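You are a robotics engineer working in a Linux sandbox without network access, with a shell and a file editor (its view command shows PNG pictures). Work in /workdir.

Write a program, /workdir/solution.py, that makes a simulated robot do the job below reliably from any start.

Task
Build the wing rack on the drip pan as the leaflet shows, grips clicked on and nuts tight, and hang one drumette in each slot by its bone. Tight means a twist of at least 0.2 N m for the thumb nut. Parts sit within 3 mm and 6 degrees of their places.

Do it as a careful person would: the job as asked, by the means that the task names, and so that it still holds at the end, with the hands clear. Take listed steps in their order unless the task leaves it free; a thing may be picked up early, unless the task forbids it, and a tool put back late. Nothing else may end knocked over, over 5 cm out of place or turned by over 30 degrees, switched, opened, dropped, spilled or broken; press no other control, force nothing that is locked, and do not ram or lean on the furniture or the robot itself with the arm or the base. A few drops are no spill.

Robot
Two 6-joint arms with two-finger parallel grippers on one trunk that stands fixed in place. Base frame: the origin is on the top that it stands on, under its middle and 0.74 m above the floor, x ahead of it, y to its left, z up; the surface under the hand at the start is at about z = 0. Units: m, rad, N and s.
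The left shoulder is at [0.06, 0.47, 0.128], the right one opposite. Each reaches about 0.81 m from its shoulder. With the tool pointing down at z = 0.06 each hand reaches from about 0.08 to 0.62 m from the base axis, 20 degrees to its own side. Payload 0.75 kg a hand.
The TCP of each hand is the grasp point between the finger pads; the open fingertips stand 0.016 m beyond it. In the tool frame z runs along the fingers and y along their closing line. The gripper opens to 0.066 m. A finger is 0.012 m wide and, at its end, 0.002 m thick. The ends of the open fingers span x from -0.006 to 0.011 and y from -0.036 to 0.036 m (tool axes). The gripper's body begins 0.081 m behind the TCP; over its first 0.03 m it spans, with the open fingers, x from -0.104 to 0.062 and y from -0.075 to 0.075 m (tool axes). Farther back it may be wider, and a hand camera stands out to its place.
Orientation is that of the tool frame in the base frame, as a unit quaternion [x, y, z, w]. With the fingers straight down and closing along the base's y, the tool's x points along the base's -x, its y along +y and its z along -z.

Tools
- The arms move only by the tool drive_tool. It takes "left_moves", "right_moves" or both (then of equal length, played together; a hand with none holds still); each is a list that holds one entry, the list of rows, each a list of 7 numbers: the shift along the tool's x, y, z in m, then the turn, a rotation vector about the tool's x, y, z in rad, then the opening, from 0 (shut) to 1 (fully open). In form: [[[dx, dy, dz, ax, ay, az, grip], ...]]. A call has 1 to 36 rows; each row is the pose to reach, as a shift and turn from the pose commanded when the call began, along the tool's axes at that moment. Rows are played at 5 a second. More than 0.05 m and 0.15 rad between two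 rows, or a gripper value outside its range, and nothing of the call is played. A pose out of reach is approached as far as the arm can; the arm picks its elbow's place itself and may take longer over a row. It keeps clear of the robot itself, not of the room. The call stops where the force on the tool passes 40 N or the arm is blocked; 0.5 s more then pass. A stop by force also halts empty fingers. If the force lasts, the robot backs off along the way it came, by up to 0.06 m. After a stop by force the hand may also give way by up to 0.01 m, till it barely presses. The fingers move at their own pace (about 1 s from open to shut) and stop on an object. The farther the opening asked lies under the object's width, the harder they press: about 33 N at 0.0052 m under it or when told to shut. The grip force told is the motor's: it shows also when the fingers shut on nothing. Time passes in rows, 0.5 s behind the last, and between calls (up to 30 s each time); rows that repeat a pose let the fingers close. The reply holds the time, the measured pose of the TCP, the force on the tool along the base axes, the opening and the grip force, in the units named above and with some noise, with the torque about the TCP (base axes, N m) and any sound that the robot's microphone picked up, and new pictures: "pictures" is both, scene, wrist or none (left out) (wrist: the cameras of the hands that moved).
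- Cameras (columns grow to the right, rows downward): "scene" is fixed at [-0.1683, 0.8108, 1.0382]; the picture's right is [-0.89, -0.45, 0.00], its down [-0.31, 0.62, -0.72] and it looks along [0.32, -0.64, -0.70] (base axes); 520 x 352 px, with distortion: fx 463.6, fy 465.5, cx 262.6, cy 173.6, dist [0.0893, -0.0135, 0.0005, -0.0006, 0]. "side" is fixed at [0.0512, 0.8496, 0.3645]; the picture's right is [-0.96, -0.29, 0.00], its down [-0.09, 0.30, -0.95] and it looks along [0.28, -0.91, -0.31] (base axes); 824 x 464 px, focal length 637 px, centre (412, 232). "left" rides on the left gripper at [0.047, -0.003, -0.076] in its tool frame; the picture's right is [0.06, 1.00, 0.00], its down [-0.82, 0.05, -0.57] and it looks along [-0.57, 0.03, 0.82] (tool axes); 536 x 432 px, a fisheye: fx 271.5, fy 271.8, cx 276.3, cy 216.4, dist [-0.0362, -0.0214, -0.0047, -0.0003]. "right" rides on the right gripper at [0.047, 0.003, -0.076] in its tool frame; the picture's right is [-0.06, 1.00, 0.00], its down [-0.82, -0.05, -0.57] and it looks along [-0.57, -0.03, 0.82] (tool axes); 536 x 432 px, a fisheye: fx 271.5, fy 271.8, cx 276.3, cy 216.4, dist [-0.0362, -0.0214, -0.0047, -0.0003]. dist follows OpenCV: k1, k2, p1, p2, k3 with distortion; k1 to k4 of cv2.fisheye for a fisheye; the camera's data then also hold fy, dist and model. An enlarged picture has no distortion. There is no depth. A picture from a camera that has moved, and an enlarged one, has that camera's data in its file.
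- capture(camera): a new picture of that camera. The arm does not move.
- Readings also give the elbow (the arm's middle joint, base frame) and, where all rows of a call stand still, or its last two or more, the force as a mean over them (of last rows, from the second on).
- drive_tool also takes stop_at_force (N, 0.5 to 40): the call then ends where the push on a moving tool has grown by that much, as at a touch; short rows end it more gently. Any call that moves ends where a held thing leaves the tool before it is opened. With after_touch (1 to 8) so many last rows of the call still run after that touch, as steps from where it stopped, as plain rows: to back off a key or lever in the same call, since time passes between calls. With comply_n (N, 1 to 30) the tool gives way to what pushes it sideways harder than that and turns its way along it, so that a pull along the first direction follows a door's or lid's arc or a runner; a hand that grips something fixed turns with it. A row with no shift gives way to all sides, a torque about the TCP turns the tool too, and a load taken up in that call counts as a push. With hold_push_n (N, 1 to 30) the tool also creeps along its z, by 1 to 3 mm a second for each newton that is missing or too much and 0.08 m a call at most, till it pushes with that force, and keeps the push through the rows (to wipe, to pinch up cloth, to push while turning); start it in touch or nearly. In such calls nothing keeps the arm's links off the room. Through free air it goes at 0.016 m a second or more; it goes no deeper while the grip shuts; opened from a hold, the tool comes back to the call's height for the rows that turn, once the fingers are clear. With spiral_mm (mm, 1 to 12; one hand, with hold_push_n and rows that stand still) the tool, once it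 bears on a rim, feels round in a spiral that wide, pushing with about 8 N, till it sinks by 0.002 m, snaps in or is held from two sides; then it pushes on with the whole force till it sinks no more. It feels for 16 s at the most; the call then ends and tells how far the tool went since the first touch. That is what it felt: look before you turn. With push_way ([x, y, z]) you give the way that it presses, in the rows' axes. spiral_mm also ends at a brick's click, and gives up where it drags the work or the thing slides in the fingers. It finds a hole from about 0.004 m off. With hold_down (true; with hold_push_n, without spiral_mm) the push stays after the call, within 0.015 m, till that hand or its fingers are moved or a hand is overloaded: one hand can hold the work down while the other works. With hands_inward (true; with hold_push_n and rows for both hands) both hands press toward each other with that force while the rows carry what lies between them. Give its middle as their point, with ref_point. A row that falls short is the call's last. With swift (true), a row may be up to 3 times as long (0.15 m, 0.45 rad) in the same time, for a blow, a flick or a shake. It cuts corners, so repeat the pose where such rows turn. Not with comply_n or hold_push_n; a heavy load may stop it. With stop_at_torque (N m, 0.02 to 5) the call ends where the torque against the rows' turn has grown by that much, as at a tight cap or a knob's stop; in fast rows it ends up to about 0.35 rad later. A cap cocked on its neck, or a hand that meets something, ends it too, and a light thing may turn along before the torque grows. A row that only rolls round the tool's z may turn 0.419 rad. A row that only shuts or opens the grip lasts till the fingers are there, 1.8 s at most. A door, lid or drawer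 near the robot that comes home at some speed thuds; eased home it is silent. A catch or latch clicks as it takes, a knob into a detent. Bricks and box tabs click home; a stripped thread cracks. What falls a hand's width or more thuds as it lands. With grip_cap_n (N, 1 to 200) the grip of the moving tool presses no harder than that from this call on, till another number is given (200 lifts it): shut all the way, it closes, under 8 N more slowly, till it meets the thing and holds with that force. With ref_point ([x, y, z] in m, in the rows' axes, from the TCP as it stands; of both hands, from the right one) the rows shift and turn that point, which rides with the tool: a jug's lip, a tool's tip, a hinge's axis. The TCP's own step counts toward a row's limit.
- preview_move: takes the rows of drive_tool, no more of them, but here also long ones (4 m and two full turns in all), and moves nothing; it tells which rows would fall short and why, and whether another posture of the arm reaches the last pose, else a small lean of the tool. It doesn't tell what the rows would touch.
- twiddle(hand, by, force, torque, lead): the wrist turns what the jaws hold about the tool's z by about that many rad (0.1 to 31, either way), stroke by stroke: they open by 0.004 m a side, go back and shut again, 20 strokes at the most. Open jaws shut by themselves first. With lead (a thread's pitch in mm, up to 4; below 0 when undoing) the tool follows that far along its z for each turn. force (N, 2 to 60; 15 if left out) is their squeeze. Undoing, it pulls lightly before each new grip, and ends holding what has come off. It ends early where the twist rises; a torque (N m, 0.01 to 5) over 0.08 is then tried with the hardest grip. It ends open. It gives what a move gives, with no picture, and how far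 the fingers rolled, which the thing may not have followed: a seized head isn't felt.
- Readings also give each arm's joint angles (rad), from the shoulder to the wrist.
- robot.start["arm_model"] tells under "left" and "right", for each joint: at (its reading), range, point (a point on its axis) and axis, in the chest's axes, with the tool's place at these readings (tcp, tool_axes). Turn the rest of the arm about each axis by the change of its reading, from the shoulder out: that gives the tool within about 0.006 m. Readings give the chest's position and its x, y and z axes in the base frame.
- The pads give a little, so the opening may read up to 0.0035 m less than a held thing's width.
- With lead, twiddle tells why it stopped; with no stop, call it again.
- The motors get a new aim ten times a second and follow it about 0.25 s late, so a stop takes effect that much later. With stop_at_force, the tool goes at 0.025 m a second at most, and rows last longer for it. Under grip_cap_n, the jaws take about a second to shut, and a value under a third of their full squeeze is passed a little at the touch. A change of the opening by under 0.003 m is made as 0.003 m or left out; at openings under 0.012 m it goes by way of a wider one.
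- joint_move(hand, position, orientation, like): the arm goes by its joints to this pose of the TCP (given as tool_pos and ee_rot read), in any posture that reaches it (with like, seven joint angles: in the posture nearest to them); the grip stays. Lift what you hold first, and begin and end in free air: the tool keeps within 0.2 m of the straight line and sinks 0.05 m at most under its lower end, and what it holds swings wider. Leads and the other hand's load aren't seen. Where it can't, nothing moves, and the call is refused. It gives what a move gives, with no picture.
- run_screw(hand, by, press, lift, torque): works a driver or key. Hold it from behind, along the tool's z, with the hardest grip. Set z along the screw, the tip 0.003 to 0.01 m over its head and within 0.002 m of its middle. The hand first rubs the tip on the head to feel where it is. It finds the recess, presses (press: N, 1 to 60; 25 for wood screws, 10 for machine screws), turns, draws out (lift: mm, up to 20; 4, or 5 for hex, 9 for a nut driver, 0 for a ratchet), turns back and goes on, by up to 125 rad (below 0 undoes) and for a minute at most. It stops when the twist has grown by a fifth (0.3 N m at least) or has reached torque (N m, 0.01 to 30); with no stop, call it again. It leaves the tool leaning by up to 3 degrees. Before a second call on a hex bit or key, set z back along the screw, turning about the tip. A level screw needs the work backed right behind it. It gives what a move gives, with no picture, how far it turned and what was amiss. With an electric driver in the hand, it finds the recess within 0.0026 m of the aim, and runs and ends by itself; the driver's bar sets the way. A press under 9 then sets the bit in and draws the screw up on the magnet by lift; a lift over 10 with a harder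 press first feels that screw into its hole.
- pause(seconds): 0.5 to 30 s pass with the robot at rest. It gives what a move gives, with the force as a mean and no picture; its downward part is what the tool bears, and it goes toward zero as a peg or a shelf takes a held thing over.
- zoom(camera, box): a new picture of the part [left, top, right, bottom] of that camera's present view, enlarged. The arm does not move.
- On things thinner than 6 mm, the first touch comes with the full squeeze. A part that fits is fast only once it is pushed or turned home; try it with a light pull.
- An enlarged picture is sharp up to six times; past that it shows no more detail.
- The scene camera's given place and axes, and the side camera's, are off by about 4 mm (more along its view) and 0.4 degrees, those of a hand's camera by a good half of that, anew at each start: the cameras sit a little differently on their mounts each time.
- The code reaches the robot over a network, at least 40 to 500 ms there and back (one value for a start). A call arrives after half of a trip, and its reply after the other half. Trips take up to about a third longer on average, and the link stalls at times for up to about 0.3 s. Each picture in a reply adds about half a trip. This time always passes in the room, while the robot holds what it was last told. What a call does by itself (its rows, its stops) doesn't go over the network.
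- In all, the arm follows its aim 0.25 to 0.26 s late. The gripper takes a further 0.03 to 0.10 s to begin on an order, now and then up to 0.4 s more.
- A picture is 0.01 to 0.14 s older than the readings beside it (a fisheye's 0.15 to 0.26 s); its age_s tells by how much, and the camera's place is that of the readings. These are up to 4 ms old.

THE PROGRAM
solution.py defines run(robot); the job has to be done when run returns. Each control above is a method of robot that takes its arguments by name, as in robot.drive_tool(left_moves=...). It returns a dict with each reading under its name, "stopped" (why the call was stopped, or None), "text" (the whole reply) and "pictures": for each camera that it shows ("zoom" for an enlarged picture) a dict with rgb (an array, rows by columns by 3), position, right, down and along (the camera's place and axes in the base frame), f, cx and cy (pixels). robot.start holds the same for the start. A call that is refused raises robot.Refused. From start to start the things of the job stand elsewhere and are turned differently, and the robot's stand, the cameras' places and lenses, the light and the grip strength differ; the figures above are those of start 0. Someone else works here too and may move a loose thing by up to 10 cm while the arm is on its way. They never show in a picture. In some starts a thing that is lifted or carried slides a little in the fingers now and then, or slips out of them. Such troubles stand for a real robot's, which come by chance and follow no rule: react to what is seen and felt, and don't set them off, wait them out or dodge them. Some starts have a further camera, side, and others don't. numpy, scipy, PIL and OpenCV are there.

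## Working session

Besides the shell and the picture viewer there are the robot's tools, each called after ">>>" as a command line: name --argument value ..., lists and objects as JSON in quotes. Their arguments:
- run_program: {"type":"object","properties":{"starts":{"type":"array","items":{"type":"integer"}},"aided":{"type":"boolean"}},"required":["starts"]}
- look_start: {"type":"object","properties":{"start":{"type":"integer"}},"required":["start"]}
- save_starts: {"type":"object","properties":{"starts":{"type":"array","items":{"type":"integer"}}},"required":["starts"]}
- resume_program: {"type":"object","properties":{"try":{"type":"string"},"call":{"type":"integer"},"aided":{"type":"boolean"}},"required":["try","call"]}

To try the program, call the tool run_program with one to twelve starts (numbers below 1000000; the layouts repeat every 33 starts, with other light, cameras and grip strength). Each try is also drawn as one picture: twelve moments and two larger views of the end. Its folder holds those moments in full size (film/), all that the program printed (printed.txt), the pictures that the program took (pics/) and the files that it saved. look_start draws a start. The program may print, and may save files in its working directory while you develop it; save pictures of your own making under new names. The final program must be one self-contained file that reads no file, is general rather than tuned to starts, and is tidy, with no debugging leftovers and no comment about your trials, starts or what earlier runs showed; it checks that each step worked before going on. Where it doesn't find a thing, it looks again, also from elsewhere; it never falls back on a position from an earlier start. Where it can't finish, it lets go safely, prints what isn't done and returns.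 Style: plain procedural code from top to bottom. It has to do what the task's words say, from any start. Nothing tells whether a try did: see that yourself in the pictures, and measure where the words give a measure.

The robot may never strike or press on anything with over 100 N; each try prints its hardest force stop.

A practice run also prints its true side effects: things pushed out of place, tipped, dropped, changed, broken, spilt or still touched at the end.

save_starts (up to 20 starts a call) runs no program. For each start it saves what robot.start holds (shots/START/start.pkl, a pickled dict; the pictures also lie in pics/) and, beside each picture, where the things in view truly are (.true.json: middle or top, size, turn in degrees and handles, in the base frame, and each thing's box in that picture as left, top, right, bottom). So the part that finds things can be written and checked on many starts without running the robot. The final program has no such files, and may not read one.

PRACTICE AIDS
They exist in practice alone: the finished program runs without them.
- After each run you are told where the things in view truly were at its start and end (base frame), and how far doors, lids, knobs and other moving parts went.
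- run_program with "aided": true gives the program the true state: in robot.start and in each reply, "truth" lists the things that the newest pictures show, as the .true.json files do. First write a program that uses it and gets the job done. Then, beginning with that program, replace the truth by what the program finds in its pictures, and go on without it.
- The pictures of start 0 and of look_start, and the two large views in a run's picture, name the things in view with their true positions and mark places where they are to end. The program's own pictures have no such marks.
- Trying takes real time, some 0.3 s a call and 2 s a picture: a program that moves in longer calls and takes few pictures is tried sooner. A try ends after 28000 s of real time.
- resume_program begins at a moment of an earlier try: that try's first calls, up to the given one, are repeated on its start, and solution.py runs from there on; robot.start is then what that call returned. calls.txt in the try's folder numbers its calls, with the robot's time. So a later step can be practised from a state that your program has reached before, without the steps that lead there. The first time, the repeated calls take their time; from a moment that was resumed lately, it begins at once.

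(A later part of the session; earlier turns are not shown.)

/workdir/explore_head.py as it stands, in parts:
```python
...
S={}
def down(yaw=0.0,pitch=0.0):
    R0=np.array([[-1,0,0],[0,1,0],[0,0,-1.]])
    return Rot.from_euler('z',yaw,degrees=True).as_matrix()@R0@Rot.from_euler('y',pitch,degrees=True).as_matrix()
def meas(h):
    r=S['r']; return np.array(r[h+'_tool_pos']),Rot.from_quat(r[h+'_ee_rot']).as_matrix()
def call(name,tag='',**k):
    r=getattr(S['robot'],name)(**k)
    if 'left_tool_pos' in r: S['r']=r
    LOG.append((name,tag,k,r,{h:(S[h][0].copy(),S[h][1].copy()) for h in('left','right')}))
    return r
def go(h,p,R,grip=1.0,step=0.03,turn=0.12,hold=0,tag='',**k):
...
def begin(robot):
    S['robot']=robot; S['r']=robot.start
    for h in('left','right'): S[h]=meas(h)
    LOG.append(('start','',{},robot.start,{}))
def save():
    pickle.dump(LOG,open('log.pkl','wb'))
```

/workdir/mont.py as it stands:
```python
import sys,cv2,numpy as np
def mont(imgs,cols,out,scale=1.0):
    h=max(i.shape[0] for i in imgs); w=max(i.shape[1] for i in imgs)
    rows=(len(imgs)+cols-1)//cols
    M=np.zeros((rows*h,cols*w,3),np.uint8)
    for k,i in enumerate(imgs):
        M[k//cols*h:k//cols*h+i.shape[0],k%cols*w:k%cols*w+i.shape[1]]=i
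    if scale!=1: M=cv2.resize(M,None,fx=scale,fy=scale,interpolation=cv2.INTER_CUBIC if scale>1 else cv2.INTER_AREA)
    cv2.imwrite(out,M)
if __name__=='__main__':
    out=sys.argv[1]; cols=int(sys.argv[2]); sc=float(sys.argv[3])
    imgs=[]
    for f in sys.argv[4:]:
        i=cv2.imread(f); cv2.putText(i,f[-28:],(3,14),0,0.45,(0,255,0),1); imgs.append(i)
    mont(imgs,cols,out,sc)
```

```bash
cd /workdir; ls runs/004_start0/pics/*.png | xargs -n1 basename | tr '\n' ' '; python3 mont.py v/a.png 3 1 runs/004_start0/pics/0{02,03,04,07,08,16,19,20,31}_*.png
```

```text
000_left.png 000_right.png 000_scene.png 000_side.png 007_right.png 010_right.png 012_right.png 014_right.png 017_right.png 019_right.png 021_right.png 024_right.png 026_right.png 029_right.png 031_right.png 034_right.png 036_right.png 039_right.png 041_right.png 043_right.png 046_right.png 047_zoom.png 048_zoom.png 049_zoom.png 050_zoom.png 052_left.png 055_left.png 057_left.png 060_left.png 062_left.png 065_left.png 067_left.png 070_left.png 072_left.png 075_left.png [ WARN:0@0.010] global loadsave.cpp:275 findDecoder imread_('runs/004_start0/pics/002_*.png'): can't open/read file: check file path/integrity
[ WARN:0@0.010] global loadsave.cpp:275 findDecoder imread_('runs/004_start0/pics/003_*.png'): can't open/read file: check file path/integrity
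[ WARN:0@0.010] global loadsave.cpp:275 findDecoder imread_('runs/004_start0/pics/004_*.png'): can't open/read file: check file path/integrity
[ WARN:0@0.021] global loadsave.cpp:275 findDecoder imread_('runs/004_start0/pics/008_*.png'): can't open/read file: check file path/integrity
[ WARN:0@0.022] global loadsave.cpp:275 findDecoder imread_('runs/004_start0/pics/016_*.png'): can't open/read file: check file path/integrity
[ WARN:0@0.032] global loadsave.cpp:275 findDecoder imread_('runs/004_start0/pics/020_*.png'): can't open/read file: check file path/integrity
Traceback (most recent call last):
  File "/workdir/mont.py", line 15, in <module>
    mont(imgs,cols,out,sc)
    ~~~~^^^^^^^^^^^^^^^^^^
  File "/workdir/mont.py", line 3, in mont
    h=max(i.shape[0] for i in imgs); w=max(i.shape[1] for i in imgs)
  File "/workdir/mont.py", line 3, in <genexpr>
    h=max(i.shape[0] for i in imgs); w=max(i.shape[1] for i in imgs)
          ^^^^^^^
AttributeError: 'NoneType' object has no attribute 'shape'
```

View /workdir/v/a.png

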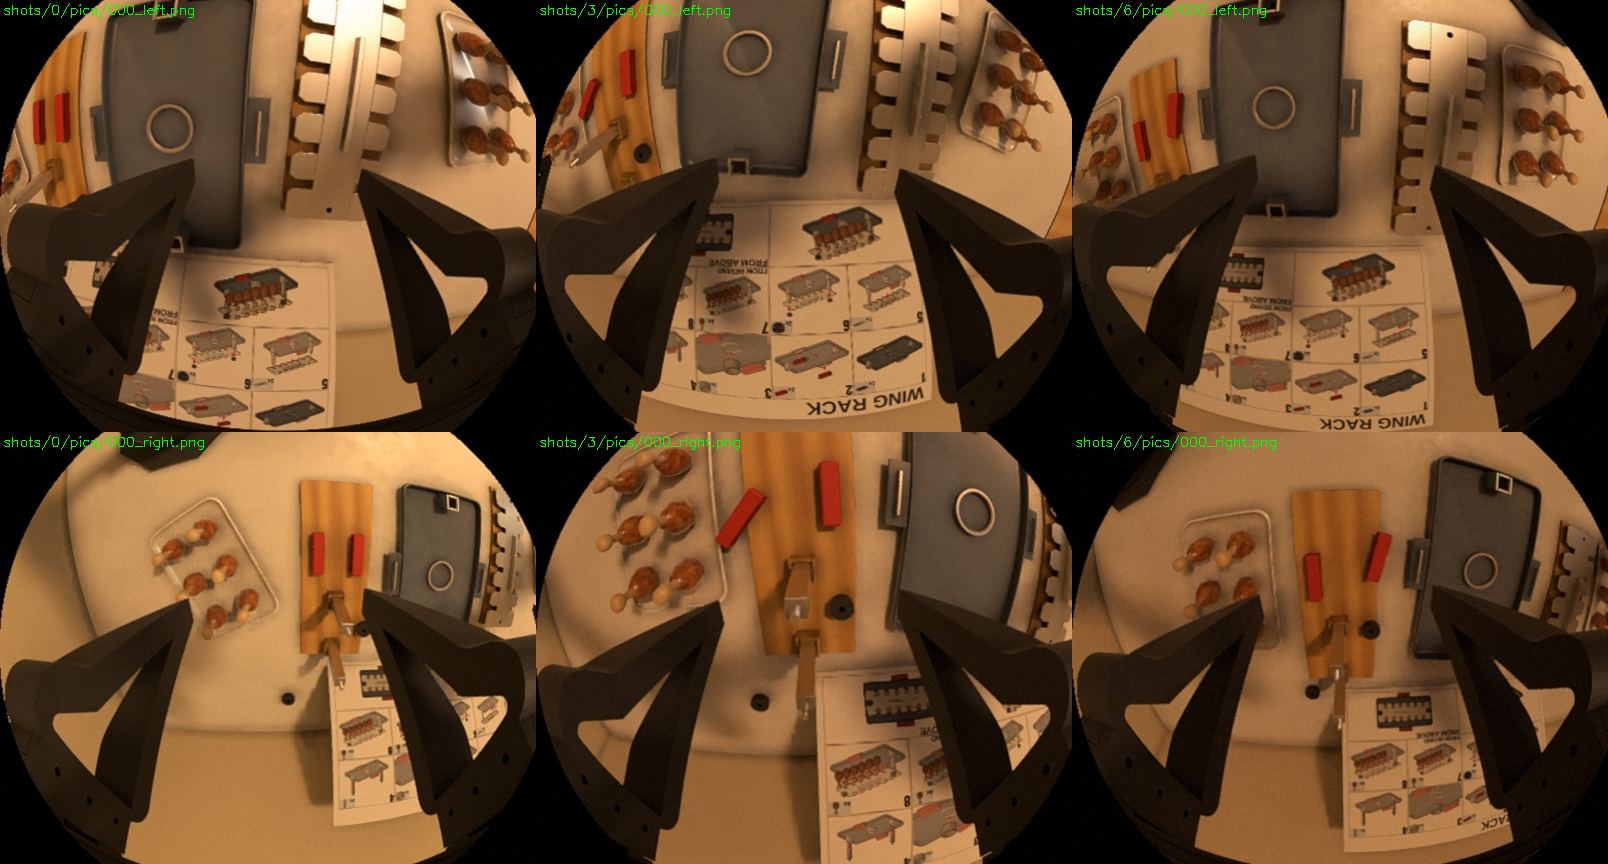

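```bash
cd /workdir; python3 mont.py v/a.png 3 1 runs/004_start0/pics/0{10,12,21,24,47,48,49,72,75}_*.png
```

```text
(no output)
```

View /workdir/v/a.png

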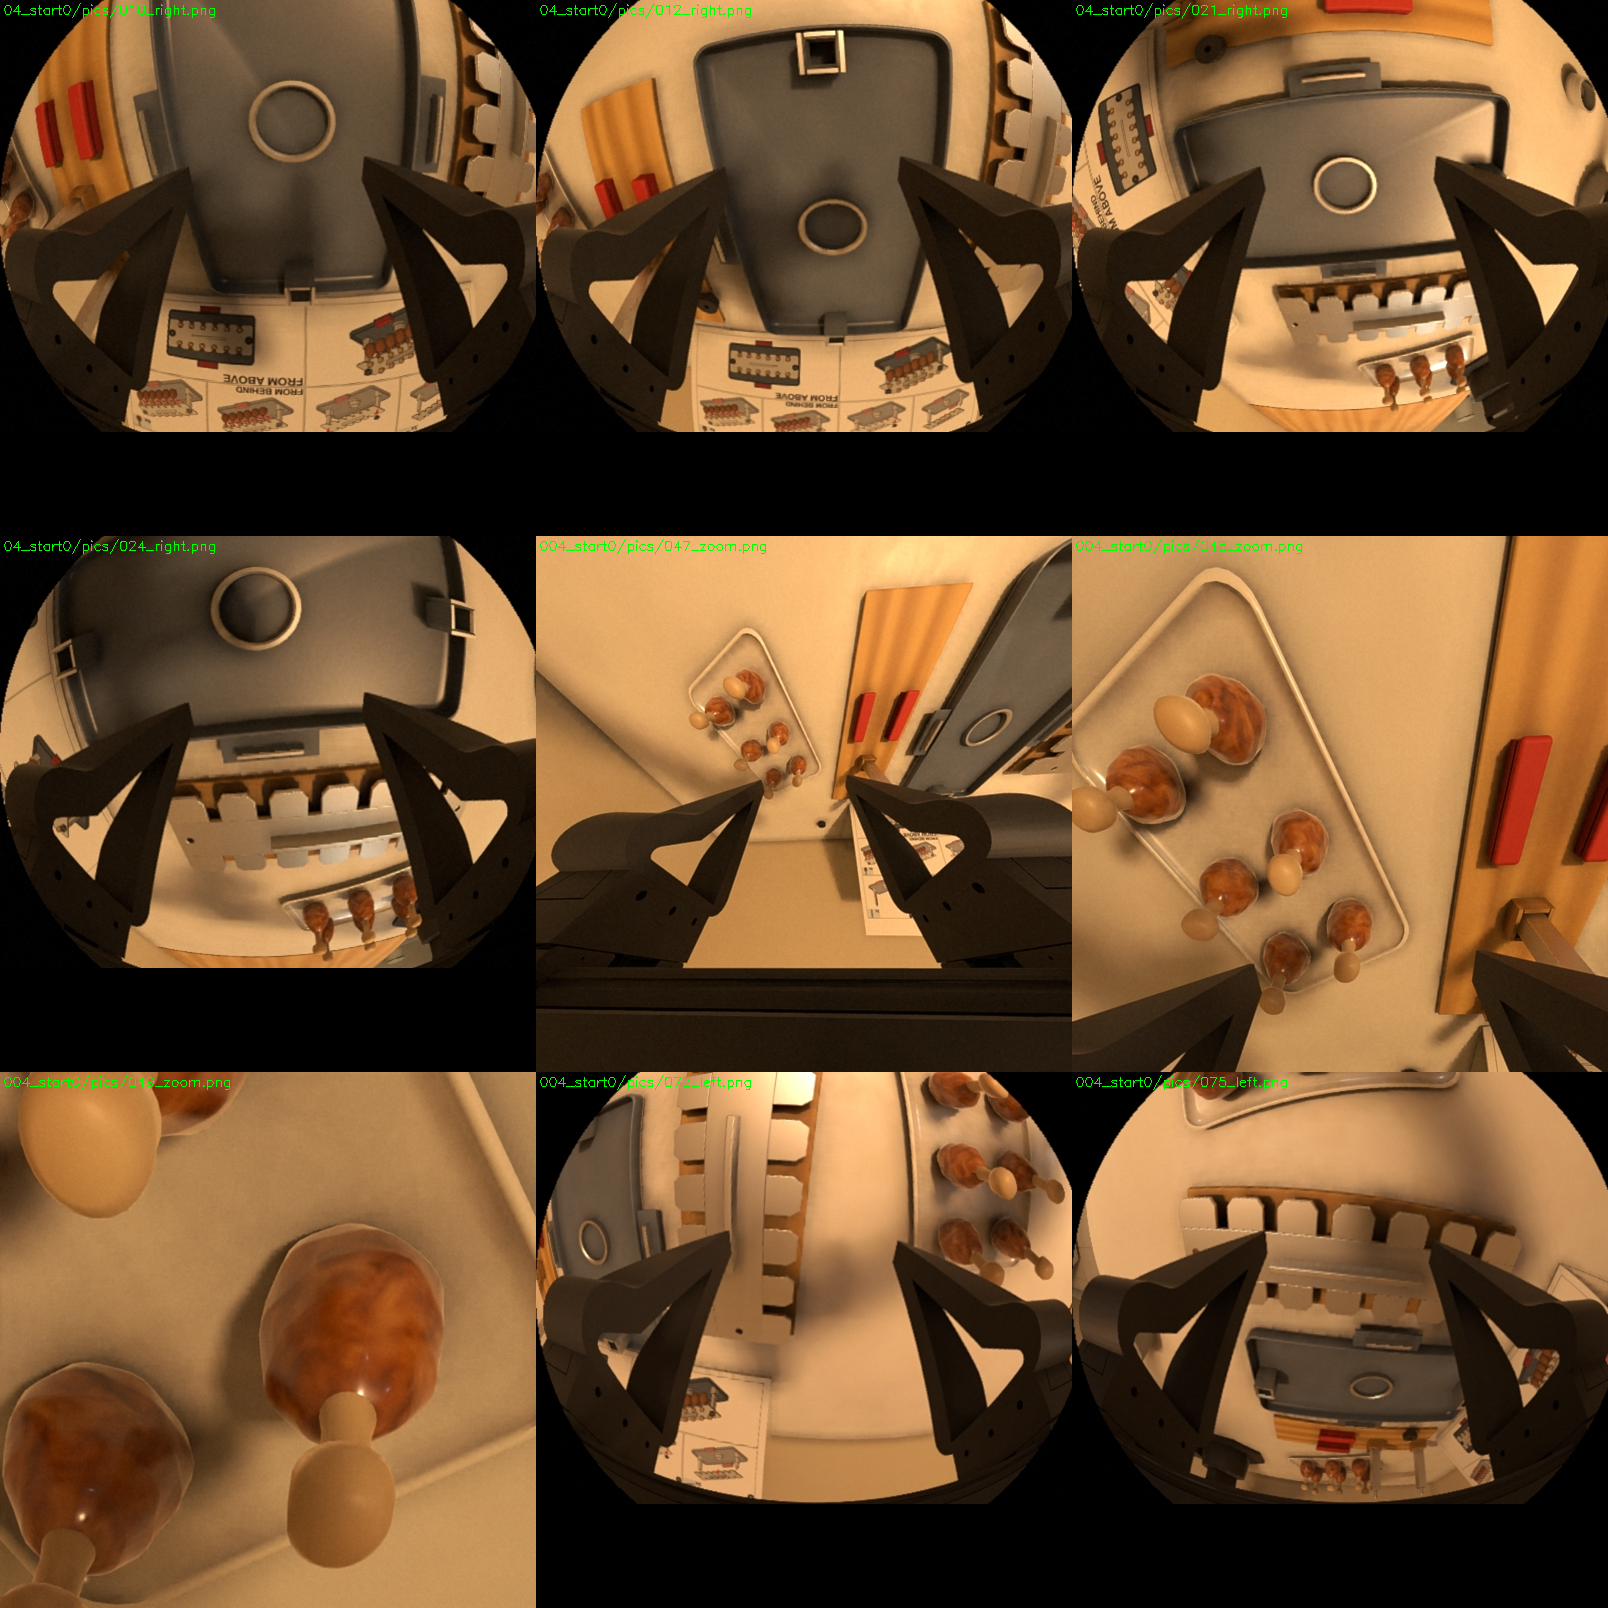

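```bash
cd /workdir; cat > kin.py <<'E'
import numpy as np
from scipy.spatial.transform import Rotation as Rot
JOINTS=[0,1,3,4,5,6]
def rotv(w):
    a=np.linalg.norm(w)
    if a<1e-12: return np.eye(3)
    x,y,z=np.asarray(w)/a
    K=np.array([[0,-z,y],[z,0,-x],[-y,x,0]])
    return np.eye(3)+np.sin(a)*K+(1-np.cos(a))*K@K
def logr(R): return Rot.from_matrix(R).as_rotvec()
def make_arm(start,h):
    m=start['arm_model'][h]; c=np.array(start['chest position'])
    ax=np.array(m['axis'],float)[JOINTS]; ax/=np.linalg.norm(ax,axis=1)[:,None]
    U,_,V=np.linalg.svd(np.array(m['tool_axes']).T)
    return dict(at=np.array(m['at'])[JOINTS],ax=ax,pt=np.array(m['point'])[JOINTS]+c,tcp=np.array(m['tcp'])+c,R=U@V,rng=np.array(m['range'])[JOINTS])
def fk(a,q,jac=False):
    R=np.eye(3); t=np.zeros(3); A=[];P=[]
    for i in range(6):
        A.append(R@a['ax'][i]); P.append(R@a['pt'][i]+t)
        Ri=rotv(a['ax'][i]*(q[i]-a['at'][i]))
        t=t+R@(a['pt'][i]-Ri@a['pt'][i]); R=R@Ri
    p=R@a['tcp']+t; Rt=R@a['R']
    if not jac: return p,Rt
    A=np.array(A);P=np.array(P)
    return p,Rt,np.vstack([np.cross(A,p-P).T,A.T]),A,P
def ik(a,p,R,q):
    q=np.array(q,float)
    for _ in range(60):
        pp,RR,J,_,_=fk(a,q,True)
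        e=np.r_[p-pp,logr(R@RR.T)]
        if np.abs(e).max()<1e-6: break
        d=np.linalg.solve(J.T@J+1e-6*np.eye(6),J.T@e)
        q+=d*min(1,0.3/np.abs(d).max())
    return q,np.abs(e).max()
E
python3 - <<'E'
import pickle,numpy as np
from kin import *
np.set_printoptions(precision=2,suppress=True,linewidth=200)
L=pickle.load(open('/workdir/runs/004_start0/log.pkl','rb'))
st=L[0][3]
A={h:make_arm(st,h) for h in('left','right')}
for i,(n,tag,k,r,c) in enumerate(L[:31]):
    if n!='drive_tool': continue
    h='left' if 'left_moves' in k else 'right'
    q=np.array(r[h+'_joint angles'])[JOINTS]
    p,R=fk(A[h],q)
    pm=np.array(r[h+'_tool_pos']);Rm=Rot.from_quat(r[h+'_ee_rot']).as_matrix()
    qc,e=ik(A[h],*c[h],q)
    print(i,h,(p-pm)*1000,np.degrees(logr(R@Rm.T)),'q',q,'q-qc mrad',(q-qc)*1000)
print(A['right'])
for h in A:
    print(h,fk(A[h],np.zeros(6),True))
E
```

```text
2 left [ 0.48  0.27 -0.6 ] [0.11 0.05 0.02] q [0.96 0.54 0.85 0.   1.77 0.95] q-qc mrad [-1.01  2.53 -1.85  1.33  2.54 -0.48]
3 right [ 0.09  0.02 -0.4 ] [-0.05  0.04 -0.  ] q [ 0.63 -0.17  1.38 -0.    1.95  0.63] q-qc mrad [-0.09  1.18  0.24 -2.    0.81  1.2 ]
4 left [ 0.1   0.51 -0.15] [0.02 0.05 0.03] q [ 0.52 -0.26  1.77  0.01  1.63  0.52] q-qc mrad [-8.12  9.97 -8.77  4.59 -0.43 -9.3 ]
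5 right [ 0.59 -0.21 -0.51] [ 0.   -0.01 -0.02] q [ 0.94  0.74  0.53 -0.01  1.88  0.94] q-qc mrad [ -2.26  24.99 -32.62  -5.74  18.42  -3.53]
7 right [ 0.46 -0.16 -1.08] [-0.08  0.11 -0.04] q [ 0.94  0.69  0.93 -0.01  1.54  0.95] q-qc mrad [ -2.26  38.99 -19.9   -5.72   5.69   0.69]
9 right [ 0.3  -0.25 -0.7 ] [-0.06 -0.05  0.01] q [ 1.1   0.49  1.25 -0.01  1.42  1.1 ] q-qc mrad [  1.97  31.41 -21.07  -7.8   11.55   3.03]
11 right [ 0.14 -0.2  -0.47] [-0.14  0.04  0.01] q [ 0.86  1.02  0.27 -0.01  1.86  0.86] q-qc mrad [  9.88  24.07 -32.67  -7.68  21.33  15.63]
13 right [ 0.17 -0.12 -0.28] [ 0.09  0.06 -0.09] q [ 0.95  0.72  0.58 -0.01  1.86  0.17] q-qc mrad [ 2.65  3.47 18.33 -5.17  0.68 14.94]
15 right [-0.18 -0.12 -0.19] [-0.    0.12  0.06] q [ 0.95  0.72  0.6  -0.01  1.84 -0.61] q-qc mrad [  4.52   3.39  36.47  -4.54 -15.23  16.38]
17 right [ 0.57  0.03 -0.01] [ 0.14 -0.01  0.01] q [ 0.89  0.46  1.18 -0.01  1.53 -0.68] q-qc mrad [11.25 13.59  5.24 -4.53 -0.16 16.95]
19 right [ 0.55 -0.21  0.57] [-0.01 -0.1  -0.09] q [ 1.01  1.02  0.28 -0.01  1.86 -0.56] q-qc mrad [ -0.01 -44.82 104.02  -6.58 -44.6   -0.14]
21 right [-0.09  0.35 -0.03] [-0.01 -0.06 -0.05] q [ 0.95  0.71  0.62 -0.01  1.84 -1.4 ] q-qc mrad [  8.4   -9.23  56.77  -6.22 -16.36  10.76]
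23 right [0.3  0.02 0.29] [ 0.01 -0.08 -0.11] q [ 0.95  0.7   0.63 -0.    1.83  0.16] q-qc mrad [  6.65 -23.53  65.33  -3.17 -27.32   0.94]
25 right [-0.05  0.22 -0.09] [-0.1  -0.01 -0.04] q [ 0.95  0.7   0.63 -0.    1.83  1.73] q-qc mrad [  6.72 -22.38  65.2   -2.91 -25.43  -1.  ]
27 right [-0.18  0.19 -0.33] [-0.07 -0.05  0.04] q [ 0.95  0.7   0.63 -0.    1.83  2.51] q-qc mrad [  6.61 -21.99  61.49  -3.58 -26.56  -3.42]
29 right [-0.28  0.2  -0.1 ] [0.08 0.02 0.1 ] q [ 0.95  0.69  0.62 -0.01  1.84  0.95] q-qc mrad [  6.74 -24.02  61.38  -5.74 -18.58   7.47]
{'at': array([ 0.63, -0.17,  1.38, -0.  ,  1.95,  0.63]), 'ax': array([[ 0.  ,  0.  ,  1.  ],
       [-0.59,  0.81,  0.  ],
       [-0.59,  0.81,  0.  ],
       [ 0.76,  0.55,  0.35],
       [-0.59,  0.81, -0.  ],
       [-0.02, -0.01, -1.  ]]), 'pt': array([[ 0.06, -0.47,  0.08],
       [ 0.06, -0.47,  0.13],
       [ 0.07, -0.47,  0.43],
       [ 0.22, -0.35,  0.5 ],
       [ 0.29, -0.3 ,  0.54],
       [ 0.29, -0.3 ,  0.43]]), 'tcp': array([ 0.29, -0.3 ,  0.34]), 'R': array([[-1.  , -0.  , -0.01],
       [-0.  ,  1.  , -0.01],
       [ 0.01, -0.01, -1.  ]]), 'rng': array([[-3.05,  3.05],
       [-1.82,  1.22],
       [ 0.03,  3.11],
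       [-3.05,  3.05],
       [-1.83,  2.2 ],
       [-3.05,  3.05]])}
left (array([0.12, 0.47, 0.93]), array([[ 1.,  0., -0.],
       [-0.,  1.,  0.],
       [ 0., -0.,  1.]]), array([[-0.  ,  0.8 ,  0.5 , -0.  ,  0.2 , -0.  ],
       [-0.06, -0.  , -0.  ,  0.  , -0.  ,  0.  ],
       [-0.  , -0.06, -0.  ,  0.  ,  0.  ,  0.  ],
       [ 0.  ,  0.  ,  0.  , -0.  ,  0.  , -0.  ],
       [ 0.  ,  1.  ,  1.  ,  0.  ,  1.  ,  0.  ],
       [-1.  ,  0.  ,  0.  , -1.  ,  0.  , -1.  ]]), array([[ 0.,  0., -1.],
       [ 0.,  1.,  0.],
       [ 0.,  1.,  0.],
       [-0.,  0., -1.],
       [ 0.,  1.,  0.],
       [-0.,  0., -1.]]), array([[0.06, 0.47, 0.08],
       [0.06, 0.47, 0.13],
       [0.12, 0.47, 0.43],
       [0.12, 0.47, 0.63],
       [0.12, 0.47, 0.73],
       [0.12, 0.47, 0.83]]))
right (array([ 0.12, -0.47,  0.93]), array([[ 1., -0., -0.],
       [ 0.,  1., -0.],
       [ 0.,  0.,  1.]]), array([[-0.  ,  0.8 ,  0.5 , -0.  ,  0.2 , -0.  ],
       [ 0.06, -0.  , -0.  ,  0.  , -0.  , -0.  ],
       [ 0.  , -0.06,  0.  , -0.  ,  0.  , -0.  ],
       [ 0.  ,  0.  ,  0.  , -0.  ,  0.  , -0.  ],
       [ 0.  ,  1.  ,  1.  , -0.  ,  1.  , -0.  ],
       [ 1.  ,  0.  ,  0.  ,  1.  ,  0.  ,  1.  ]]), array([[ 0.,  0.,  1.],
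       [ 0.,  1.,  0.],
       [ 0.,  1.,  0.],
       [-0., -0.,  1.],
       [ 0.,  1.,  0.],
       [-0., -0.,  1.]]), array([[ 0.06, -0.47,  0.08],
       [ 0.06, -0.47,  0.13],
       [ 0.12, -0.47,  0.43],
       [ 0.12, -0.47,  0.63],
       [ 0.12, -0.47,  0.73],
       [ 0.12, -0.47,  0.83]]))
```

```bash
cd /workdir; cat explore_head.py kin.py > solution.py; cat >> solution.py <<'E'
def run(robot):
    begin(robot)
    A={h:make_arm(robot.start,h) for h in('left','right')}
    def qm(h): return ik(A[h],*meas(h),np.array(S['r'][h+'_joint angles'])[JOINTS])[0]
    try:
        go('left',[0.3,0.33,0.25],down(0),hold=2)
        for P in ([0.3,-0.08,0.15],[0.25,-0.35,0.16]):
            r=call('joint_move',hand='right',position=P,orientation=list(Rot.from_matrix(down(0)).as_quat()))
            print(r['text'][-200:])
            S['right']=(np.array(P),down(0))
            q0,_=ik(A['right'],*S['right'],qm('right'))
            print('after joint_move',(qm('right')-q0)*1000)
            sg=np.array([1,1,-1,1,1,1])
            seq=list(range(0,41,4))+list(range(36,-41,-4))+list(range(-36,1,4))
            for n,s in enumerate(seq):
                q=q0+sg*s*0.001
                go('right',*fk(A['right'],q),tag='stair')
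                print('   Q',s,((qm('right')-q0)*sg*1000).round(1))
                if n%2==0 and P[0]==0.3: call('zoom',camera='right',box=[134,0,402,216])
            for k in range(2):
                call('pause',seconds=3); print('   pause',((qm('right')-q0)*sg*1000).round(1))
    finally: save()
E
```

```text
(no output)
```

>>> run_program --starts '[0]'

```text
start 0: the program ran to its end; ended at 95 s after 110 calls; force stops 0; side effects: none; picture: runs/005_start0/film.png
truly, at the start (base frame, m): drip pan middle [0.373, -0.04, 0.019], turned -90.0 degrees; steam cup middle [0.094, -0.151, 0.014], turned -116.0 degrees; rack post middle [0.416, -0.235, 0.07], turned -93.0 degrees; rack post middle [0.504, -0.24, 0.07], turned -93.0 degrees; slotted rack plate middle [0.321, 0.145, 0.03], turned -90.0 degrees; glazed drumette middle [0.192, 0.358, 0.047], turned 104.0 degrees; glazed drumette middle [0.207, 0.298, 0.047], turned 171.0 degrees; glazed drumette middle [0.256, 0.374, 0.047], turned -122.0 degrees; glazed drumette middle [0.272, 0.314, 0.047], turned -55.0 degrees; glazed drumette middle [0.321, 0.391, 0.047], turned 12.0 degrees; glazed drumette middle [0.336, 0.331, 0.047], turned 79.0 degrees; glazed drumette middle [0.285, -0.425, 0.047], turned 144.0 degrees; glazed drumette middle [0.309, -0.482, 0.047], turned -149.0 degrees; glazed drumette middle [0.346, -0.4, 0.047], turned -82.0 degrees; glazed drumette middle [0.371, -0.456, 0.047], turned -15.0 degrees; glazed drumette middle [0.407, -0.373, 0.047], turned 52.0 degrees
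truly, at the end (base frame, m): drip pan middle [0.373, -0.04, 0.019], turned -90.0 degrees; steam cup middle [0.094, -0.151, 0.014], turned -116.0 degrees; rack post middle [0.416, -0.235, 0.07], turned -93.0 degrees; rack post middle [0.504, -0.24, 0.07], turned -93.0 degrees; slotted rack plate middle [0.321, 0.145, 0.03], turned -90.0 degrees; glazed drumette middle [0.192, 0.358, 0.047], turned 104.0 degrees; glazed drumette middle [0.207, 0.298, 0.047], turned 171.0 degrees; glazed drumette middle [0.256, 0.374, 0.047], turned -122.0 degrees; glazed drumette middle [0.272, 0.314, 0.047], turned -55.0 degrees; glazed drumette middle [0.321, 0.391, 0.047], turned 12.0 degrees; glazed drumette middle [0.336, 0.331, 0.047], turned 79.0 degrees; glazed drumette middle [0.285, -0.425, 0.047], turned 144.0 degrees; glazed drumette middle [0.309, -0.482, 0.047], turned -149.0 degrees; glazed drumette middle [0.346, -0.4, 0.047], turned -82.0 degrees; glazed drumette middle [0.371, -0.456, 0.047], turned -15.0 degrees; glazed drumette middle [0.407, -0.373, 0.047], turned 52.0 degrees
2.9277] deg [-0.4   0.57  0.07] F [1.7, 1.4, 1.1] t 76.3 None
   Q -28 [-24.5 -17.  -29.7 -29.  -28.5 -25.5]
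stair right cmd [ 0.2542 -0.363   0.1579] err mm [-0.0055  1.1339 -3.566 ] deg [-0.2   0.76  0.02] F [1.4, 1.2, 1.3] t 77.1 None
   Q -32 [-30.9 -17.5 -33.2 -28.2 -34.4 -32. ]
stair right cmd [ 0.2547 -0.3647  0.1576] err mm [-0.0894  0.7629 -3.1057] deg [-0.46  0.73  0.07] F [2.3, 1.1, 1.7] t 78.0 None
   Q -36 [-32.3 -21.6 -35.7 -36.6 -35.  -33.3]
stair right cmd [ 0.2552 -0.3663  0.1573] err mm [-0.4641  0.5915 -2.4468] deg [-0.26  0.8   0.01] F [1.6, 2.1, 0.8] t 78.9 None
   Q -40 [-39.5 -28.1 -39.3 -36.7 -36.8 -40.5]
stair right cmd [ 0.2547 -0.3647  0.1576] err mm [ 0.0106 -1.1371 -2.8057] deg [-0.34  0.5   0.07] F [-0.8, 0.1, -0.4] t 79.7 None
   Q -36 [-39.9 -28.2 -39.7 -36.7 -37.1 -40.9]
stair right cmd [ 0.2542 -0.363   0.1579] err mm [-0.0055 -1.8661 -2.966 ] deg [-0.43  0.19  0.24] F [-0.3, -0.9, 0.0] t 80.5 None
   Q -32 [-35.1 -28.2 -39.4 -36.8 -36.6 -38.1]
stair right cmd [ 0.2537 -0.3614  0.1581] err mm [-2.1123 -3.0953 -4.2277] deg [-0.62  0.8  -0.16] F [-0.7, -0.1, -1.4] t 81.4 None
   Q -28 [-33.2 -24.  -39.4 -30.3 -25.8 -29.9]
stair right cmd [ 0.2532 -0.3598  0.1584] err mm [-2.3097 -3.6247 -4.5909] deg [-0.71  0.49 -0.1 ] F [-1.7, -2.5, -0.5] t 82.2 None
   Q -24 [-27.2 -24.1 -39.8 -30.4 -26.  -23.8]
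stair right cmd [ 0.2527 -0.3581  0.1587] err mm [-3.5979 -3.1542 -5.7554] deg [-0.79  0.87 -0.05] F [-1.1, -2.2, -2.1] t 83.0 None
   Q -20 [-20.3 -17.6 -37.9 -24.  -20.2 -18.5]
stair right cmd [ 0.2522 -0.3565  0.1589] err mm [-4.0769 -3.9837 -5.7215] deg [-0.52  0.79 -0.1 ] F [-1.4, -0.5, -1.5] t 83.8 None
   Q -16 [-21.3 -19.3 -38.  -16.6 -18.3 -19.4]
stair right cmd [ 0.2516 -0.3549  0.1592] err mm [-4.2465 -2.9131 -5.8889] deg [-0.59  1.05 -0.05] F [-0.4, -1.2, -1.4] t 84.7 None
   Q -12 [-13.9 -10.4 -30.9 -11.2 -11.5 -13.2]
stair right cmd [ 0.2511 -0.3533  0.1595] err mm [-4.007  -3.2424 -6.0578] deg [-0.67  0.85  0.12] F [-1.9, -1.8, -0.8] t 85.5 None
   Q -8 [ -9.1  -7.7 -28.6 -10.1 -10.1 -10.7]
stair right cmd [ 0.2506 -0.3516  0.1597] err mm [-3.6581 -3.6714 -6.1282] deg [-0.74  0.54  0.18] F [-1.8, -0.3, -2.0] t 86.4 None
   Q -4 [ -4.   -6.2 -26.8 -10.   -9.7  -5.6]
stair right cmd [ 0.25 -0.35  0.16] err mm [-3.6 -3.1 -5.1] deg [-0.69  0.8   0.34] F [-1.0, -1.0, -1.5] t 87.2 None
   Q 0 [ -0.7   0.6 -17.2  -2.8   0.5  -6. ]
   pause [  0.8   0.7 -14.6  -3.9   1.2  -4.3]
   pause [  0.8   0.4 -13.5  -3.2  -0.1  -4.5]
```

```bash
cd /workdir; grep -v "^stair" runs/005_start0/printed.txt | head -60 | cut -c1-150; grep ^stair runs/005_start0/printed.txt | head -42 | cut -c42-120
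```

```text
 left cmd [0.3  0.33 0.25] err mm [ 0.8 -1.7 -2.1] deg [-0.34 -0.11  0.  ] F [2.3, -1.6, 1.0] t 3.1 None
_joint angles: [1.018, 0.365, 0.0, 1.361, 0.0, 1.449, 1.012]
right_elbow: [0.145, -0.332, 0.3869]
chest position: [0.0002, -0.0, 0.1279]
chest axes: [[1.0, 0.0, 0.0], [0.0, 1.0, 0.0], [0.0, 0.0, 1.0]]
after joint_move [-0.5743  7.4018 17.518  -0.1095  5.6108 -6.5551]
   Q 0 [ -1.5  10.7 -14.4  -0.1   5.4  -5.5]
   Q 4 [  1.7  10.2 -14.   -1.3   0.8  -0.1]
   Q 8 [  3.6  14.6 -10.5   6.3   6.9   2.8]
   Q 12 [11.5 16.2 -9.7  8.2  7.1  6.4]
   Q 16 [11.9 21.  -3.8 17.  13.3 13.6]
   Q 20 [17.1 21.7 -3.3 17.2 12.9 18.8]
   Q 24 [20.8 30.4  2.9 20.2 21.3 22.2]
   Q 28 [23.6 32.6  6.6 24.9 23.  24.4]
   Q 32 [24.7 37.2  9.1 33.7 25.9 26.4]
   Q 36 [31.7 40.5 11.7 34.7 27.9 31.2]
   Q 40 [34.7 47.7 19.5 42.6 35.1 33.3]
   Q 36 [34.6 48.2 20.2 36.4 34.  34. ]
   Q 32 [35.3 47.5 19.2 34.6 32.7 33. ]
   Q 28 [34.5 47.7 20.6 25.8 28.9 33.2]
   Q 24 [30.5 48.3 21.  24.9 26.1 29.3]
   Q 20 [24.3 48.  21.3 24.5 26.7 23.1]
   Q 16 [20.2 47.5 13.1 22.  15.5 21.2]
   Q 12 [17.  43.6  9.6 13.8 13.5 17.1]
   Q 8 [15.2 40.8 10.   9.6 12.  17.9]
   Q 4 [10.  36.7  7.   6.9  9.4 13. ]
   Q 0 [ 3.4 33.6  3.3  4.3  5.   6.8]
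   Q -4 [-0.2 28.3 -3.3 -5.5  0.3  2.6]
   Q -8 [ -4.1  20.8 -11.5  -7.   -6.   -1.1]
   Q -12 [ -8.3  16.9 -16.1  -8.4 -12.2  -5.1]
   Q -16 [-15.3  14.3 -21.1  -7.4 -16.4 -10.2]
   Q -20 [-15.3   9.9 -24.6 -17.1 -19.2 -14.6]
   Q -24 [-21.2   6.3 -27.1 -16.7 -22.6 -18.6]
   Q -28 [-22.7   5.  -28.9 -25.7 -24.1 -18.7]
   Q -32 [-28.2   0.7 -28.8 -26.9 -25.4 -30. ]
   Q -36 [-29.5  -3.9 -35.1 -36.5 -30.9 -31.7]
   Q -40 [-34.4 -12.1 -42.6 -35.4 -39.3 -34.7]
   Q -36 [-35.7 -11.9 -42.9 -35.4 -39.9 -35.9]
   Q -32 [-36.2 -11.9 -42.4 -30.3 -28.8 -35.4]
   Q -28 [-28.8 -12.1 -42.5 -32.  -29.6 -31.8]
   Q -24 [-28.2 -12.2 -35.8 -27.5 -22.3 -32. ]
   Q -20 [-26.4 -12.6 -35.2 -20.2 -21.4 -31.4]
   Q -16 [-19.9  -9.3 -35.  -19.  -18.7 -21. ]
   Q -12 [-15.9  -2.8 -31.7 -14.3 -14.2 -15.7]
   Q -8 [-12.4   1.2 -28.2  -9.7 -14.2 -12.9]
   Q -4 [ -7.7  -0.3 -29.8  -8.6 -16.   -8.4]
   Q 0 [ -6.1   4.  -23.7  -0.4  -4.4  -8. ]
   pause [ -6.3   5.3 -21.    0.6  -4.6  -8.4]
   pause [ -5.    5.9 -19.3  -1.   -4.6  -6.8]
es: [0.565, -0.407, 0.0, 2.215, 0.003, 1.349, 0.564]
right_elbow: [0.006, -0.5041, 0.4269]
chest position: [0.0002, -0.0, 0.1279]
chest axes: [[1.0, -0.0001, 0.0], [0.0001, 1.0, 0.0], [0.0, 0.0, 1.0]]
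after joint_move [ 2.6785 14.3691 -0.4338  2.5063  1.0986  2.1084]
   Q 0 [ 2.5 12.7 -1.2  2.5  1.1 -0. ]
   Q 4 [ 2.6 11.9 -1.9  2.9  5.7 -0. ]
   Q 8 [ 7.4 11.8 -1.7  3.   6.1  4.7]
   Q 12 [ 6.6 11.5 -2.3  9.8  8.6  4.4]
   Q 16 [ 5.9 18.  -1.3 16.4 13.3  4.2]
   Q 20 [22.6 21.4  2.8 15.3 14.7 21.2]
m [-1.7 -4.1 -9.1] deg [-1.49  0.92  0.23] F [-1.7, -3.8, -0.4] t 5.4 None
 err mm [-0.0872 -4.1751 -8.1604] deg [-1.18  0.37  0.15] F [-0.7, -2.4, -0.2] 
 err mm [-0.1639 -4.7381 -8.423 ] deg [-1.22  0.63  0.06] F [-0.8, -3.8, -0.8] 
 err mm [-1.3302 -4.0889 -8.2878] deg [-1.13  0.44  0.32] F [-1.3, -3.1, -1.1] 
 err mm [-0.6861 -4.4274 -8.0549] deg [-1.05  0.7  -0.11] F [-2.8, -2.5, -1.0] 
 err mm [-0.5319 -4.5535 -7.6241] deg [-0.96  0.39 -0.08] F [-2.1, -3.8, 0.0] t
 err mm [-0.3676 -4.9671 -9.0956] deg [-1.33  0.54 -0.05] F [-2.9, -2.9, -1.2] 
 err mm [ 0.2067 -4.868  -8.3694] deg [-1.12  0.45 -0.03] F [-1.2, -2.2, 0.4] t
 err mm [ 0.4908 -5.1563 -9.0454] deg [-1.03  0.72 -0.12] F [-1.6, -2.2, -0.2] 
 err mm [-0.1153 -4.7319 -9.1237] deg [-1.05  0.53  0.02] F [-1.9, -3.0, -1.1] 
 err mm [-0.2119 -4.2946 -9.4043] deg [-1.06  0.79  0.04] F [-1.4, -3.3, -1.0] 
 err mm [ -1.1153  -3.1319 -10.1237] deg [-1.28  0.76  0.02] F [-0.1, -0.9, 0.2
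 err mm [ -3.3092  -1.6563 -10.7454] deg [-1.37  0.95  0.12] F [-1.2, -2.4, -1.
 err mm [ -3.0933  -0.268  -11.1694] deg [-1.47  0.68  0.09] F [1.2, 2.8, 0.3] 
 err mm [ -3.1676   0.8329 -11.9956] deg [-1.44  0.88  0.06] F [0.9, 1.5, -0.1]
 err mm [ -2.8319   0.8465 -12.4241] deg [-1.53  1.19  0.04] F [1.7, 2.7, 0.5] 
 err mm [ -2.7861   1.3726 -15.2549] deg [-1.51  1.27 -0.11] F [2.3, 3.9, 0.0] 
 err mm [ -2.5302   0.9111 -15.1878] deg [-1.71  1.12 -0.02] F [2.6, 3.6, 1.0] 
 err mm [ -3.0639   1.9619 -14.423 ] deg [-1.68  1.09 -0.16] F [3.2, 4.1, 0.5] 
 err mm [ -2.7872   1.8249 -14.0604] deg [-1.64  1.18 -0.2 ] F [1.9, 3.8, 0.4] 
m [ -1.9   1.5 -14.4] deg [-1.6   1.26 -0.23] F [2.1, 5.1, 0.8] t 24.2 None
 err mm [ -1.3021   0.5872 -14.5417] deg [-1.79  1.   -0.15] F [2.0, 3.7, 0.1] 
 err mm [ -2.0935   0.3863 -14.1856] deg [-1.64  1.09 -0.18] F [2.1, 4.7, 0.3] 
 err mm [ -2.2741   0.8972 -14.4317] deg [-1.48  1.17 -0.22] F [2.0, 3.6, 0.5] 
 err mm [ -2.0437   0.5199 -15.3798] deg [-1.43  1.49 -0.37] F [1.6, 3.2, 0.2] 
 err mm [ -2.7022   0.8542 -15.0301] deg [-1.61  1.23 -0.06] F [2.6, 4.2, 0.2] 
 err mm [ -2.5495   1.1001 -14.7825] deg [-1.44  1.43 -0.21] F [1.1, 4.2, -0.6]
 err mm [ -2.5856   1.2574 -15.3369] deg [-1.73  1.29 -0.26] F [0.9, 3.0, 0.3] 
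 err mm [ -2.2102   1.626  -13.9934] deg [-1.57  1.37  0.05] F [2.7, 2.9, 0.5] 
 err mm [ -2.4234   1.5058 -14.352 ] deg [-1.74  1.12  0.12] F [3.0, 3.9, 0.2] 
 err mm [ -2.925    1.7968 -13.5125] deg [-1.33  1.21 -0.02] F [2.4, 3.9, 0.6] 
 err mm [ -0.4234  -0.1942 -13.052 ] deg [-1.28  0.89  0.02] F [1.2, 2.3, -0.3]
 err mm [ -0.2102  -3.174  -12.2934] deg [-1.56  1.15 -0.06] F [-1.1, -1.8, -1.
 err mm [ -0.5856  -3.0426 -11.5369] deg [-1.51  0.71  0.2 ] F [-1.5, -0.6, -1.
 err mm [ 0.5505 -3.8999 -8.8825] deg [-1.34  0.63  0.25] F [-0.9, -3.2, -1.0] 
 err mm [ 0.6978 -4.3458 -7.9301] deg [-1.04  0.66  0.29] F [-0.9, -1.9, 0.4] t
 err mm [-0.1437 -4.5801 -8.6798] deg [-1.2   0.57  0.09] F [-1.9, -3.2, -1.1] 
 err mm [ -0.3741  -4.7028 -10.0317] deg [-1.36  0.71  0.01] F [-1.7, -2.8, -0.
 err mm [  0.1065  -4.2137 -10.1856] deg [-1.18  0.63  0.05] F [-1.9, -3.3, -0.
 err mm [ 0.1979 -4.6128 -9.3417] deg [-0.99  0.31  0.08] F [-0.7, -2.1, -0.8] 
m [-0.1 -5.6 -8.8] deg [-1.15  0.69  0.11] F [-2.1, -3.6, -1.3] t 42.9 None
m [-0.7  0.8 -3.2] deg [-0.34  0.8   0.11] F [1.9, 1.7, 0.8] t 53.0 None
```

```bash
cd /workdir; cat > cam.py <<'E'
def campose(p):
    R=np.column_stack([p['right'],p['down'],p['along']]).astype(float)
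    U,_,V=np.linalg.svd(R)
    return np.array(p['position'],float),U@V
def proj_c(p,X):
    X=np.asarray(X,float); x,y,z=X[...,0],X[...,1],X[...,2]
    m=p.get('model'); fy=p.get('fy',p['f'])
    if m=='fisheye':
        r=np.hypot(x,y)+1e-12; t=np.arctan2(r,z); k=p['dist']; t2=t*t
        s=t*(1+t2*(k[0]+t2*(k[1]+t2*(k[2]+t2*k[3]))))/r
        a,b=x*s,y*s
    else:
        a,b=x/z,y/z
        if m=='radial':
            k1,k2,p1,p2,k3=p['dist']; r2=a*a+b*b; s=1+r2*(k1+r2*(k2+r2*k3))
            a,b=a*s+2*p1*a*b+p2*(r2+2*a*a),b*s+p1*(r2+2*b*b)+2*p2*a*b
    return np.stack([p['f']*a+p['cx'],fy*b+p['cy']],-1)
def proj(p,X,pose=None):
    t,R=pose or campose(p)
    return proj_c(p,(np.asarray(X)-t)@R)
def ray_c(p,uv):
    uv=np.asarray(uv,float); a=(uv[...,0]-p['cx'])/p['f']; b=(uv[...,1]-p['cy'])/p.get('fy',p['f']); m=p.get('model')
    if m=='fisheye':
        d=np.hypot(a,b)+1e-12; t=d.copy(); k=p['dist']
        for _ in range(12):
            t2=t*t; t=d/(1+t2*(k[0]+t2*(k[1]+t2*(k[2]+t2*k[3]))))
        return np.stack([a/d*np.sin(t),b/d*np.sin(t),np.cos(t)],-1)
    if m=='radial':
        q=cv2.undistortPoints(np.stack([a,b],-1).reshape(-1,1,2),np.eye(3),np.array(p['dist'])).reshape(*np.shape(a),2); a,b=q[...,0],q[...,1]
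    v=np.stack([a,b,np.ones_like(a)],-1); return v/np.linalg.norm(v,axis=-1,keepdims=True)
E
cat > explore2.py <<'E'
def servo(h,p,R,n=2,**k):
    p=np.array(p,float)
    go(h,p+S.get(h+'off',0),R,hold=1,**k)
    for _ in range(n):
        pm,Rm=meas(h)
        go(h,S[h][0]+(p-pm),rotv(logr(R@Rm.T))@S[h][1],**k)
def look(h,X,rad,tag=''):
    st=S['robot'].start; pic=st['pictures'][h]
    p0=np.array(st[h+'_tool_pos']);R0=Rot.from_quat(st[h+'_ee_rot']).as_matrix(); t,Rc=campose(pic)
    p,R=meas(h); t2=p+R@R0.T@(t-p0); R2=R@R0.T@Rc
    c=(np.array(X)-t2)@R2; u=proj_c(pic,c); r=pic['f']*rad/np.linalg.norm(c)
    b=[max(0,u[0]-r),max(0,u[1]-r),min(536,u[0]+r),min(432,u[1]+r)]
    if b[2]-b[0]<10 or b[3]-b[1]<10: return
    return call('zoom',tag,camera=h,box=[int(x) for x in b])
E
cat explore_head.py kin.py cam.py explore2.py > solution.py; cat >> solution.py <<'E'
def run(robot):
    begin(robot)
    try:
        go('left',[0.3,0.33,0.25],down(0),hold=2)
        sk=[0.238,-0.04,0.03]; ring=[0.373,-0.04,0.01]; tb=[0.373,-0.138,0.02]
        h='right'
        for p,y,items in [([0.30,-0.05,0.10],0,[(sk,.03),(ring,.04)]),([0.22,-0.05,0.09],0,[(sk,.03),(ring,.04)]),
                ([0.25,-0.06,0.09],90,[(sk,.03)]),([0.36,-0.08,0.09],90,[(tb,.05),(ring,.04)]),([0.36,-0.14,0.09],90,[(tb,.05),(ring,.04)]),([0.33,-0.13,0.10],0,[(tb,.05),([0.32,-0.21,0.015],.05)]),
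                ([0.32,-0.22,0.09],90,[([0.32,-0.21,0.015],.05),([0.32,-0.25,0.015],.05)]),
                ([0.42,-0.2,0.18],0,[([0.416,-0.235,0.125],.025),([0.45,-0.2,0.02],.03),([0.416,-0.235,0.02],.03)]),
                ([0.40,-0.24,0.17],0,[([0.416,-0.235,0.125],.025),([0.45,-0.2,0.02],.03)]),
                ([0.44,-0.20,0.16],90,[([0.416,-0.235,0.125],.025),([0.45,-0.2,0.02],.03)]),
                ([0.30,-0.42,0.14],0,[([0.285,-0.425,0.07],.03),([0.346,-0.4,0.06],.05)]),
                ([0.12,-0.16,0.10],0,[([0.094,-0.151,0.02],.04)]),([0.09,-0.18,0.10],90,[([0.094,-0.151,0.02],.04)])]:
            pm=meas(h)[0]
            if p[2]>0.13 or pm[2]>0.13: go(h,[pm[0],pm[1],0.19],S[h][1]); go(h,[p[0],p[1],0.19],down(y))
            servo(h,p,down(y),n=1); call('pause',seconds=1)
            call('capture','cap',camera=h)
            for X,r in items: look(h,X,r,'z')
        go(h,[0.12,-0.2,0.2],down(0)); go(h,[0.3,-0.3,0.25],down(0))
        h='left'
        for p,y,items in [([0.33,0.145,0.16],0,[([0.321,0.145,0.02],.15)]),([0.33,0.145,0.16],-90,[([0.321,0.145,0.02],.15)]),([0.33,0.10,0.16],-90,[([0.321,0.145,0.02],.15)]),
                ([0.25,0.145,0.11],0,[([0.23,0.145,0.02],.06),([0.32,0.145,0.02],.06)]),([0.25,0.12,0.10],-90,[([0.23,0.145,0.02],.06),([0.23,0.18,0.02],.03)]),([0.33,0.22,0.10],-90,[([0.32,0.18,0.02],.06)])]:
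            servo(h,p,down(y),n=1); call('pause',seconds=1)
            call('capture','cap',camera=h)
            for X,r in items: look(h,X,r,'z')
    finally: save()
E
```

```text
(no output)
```

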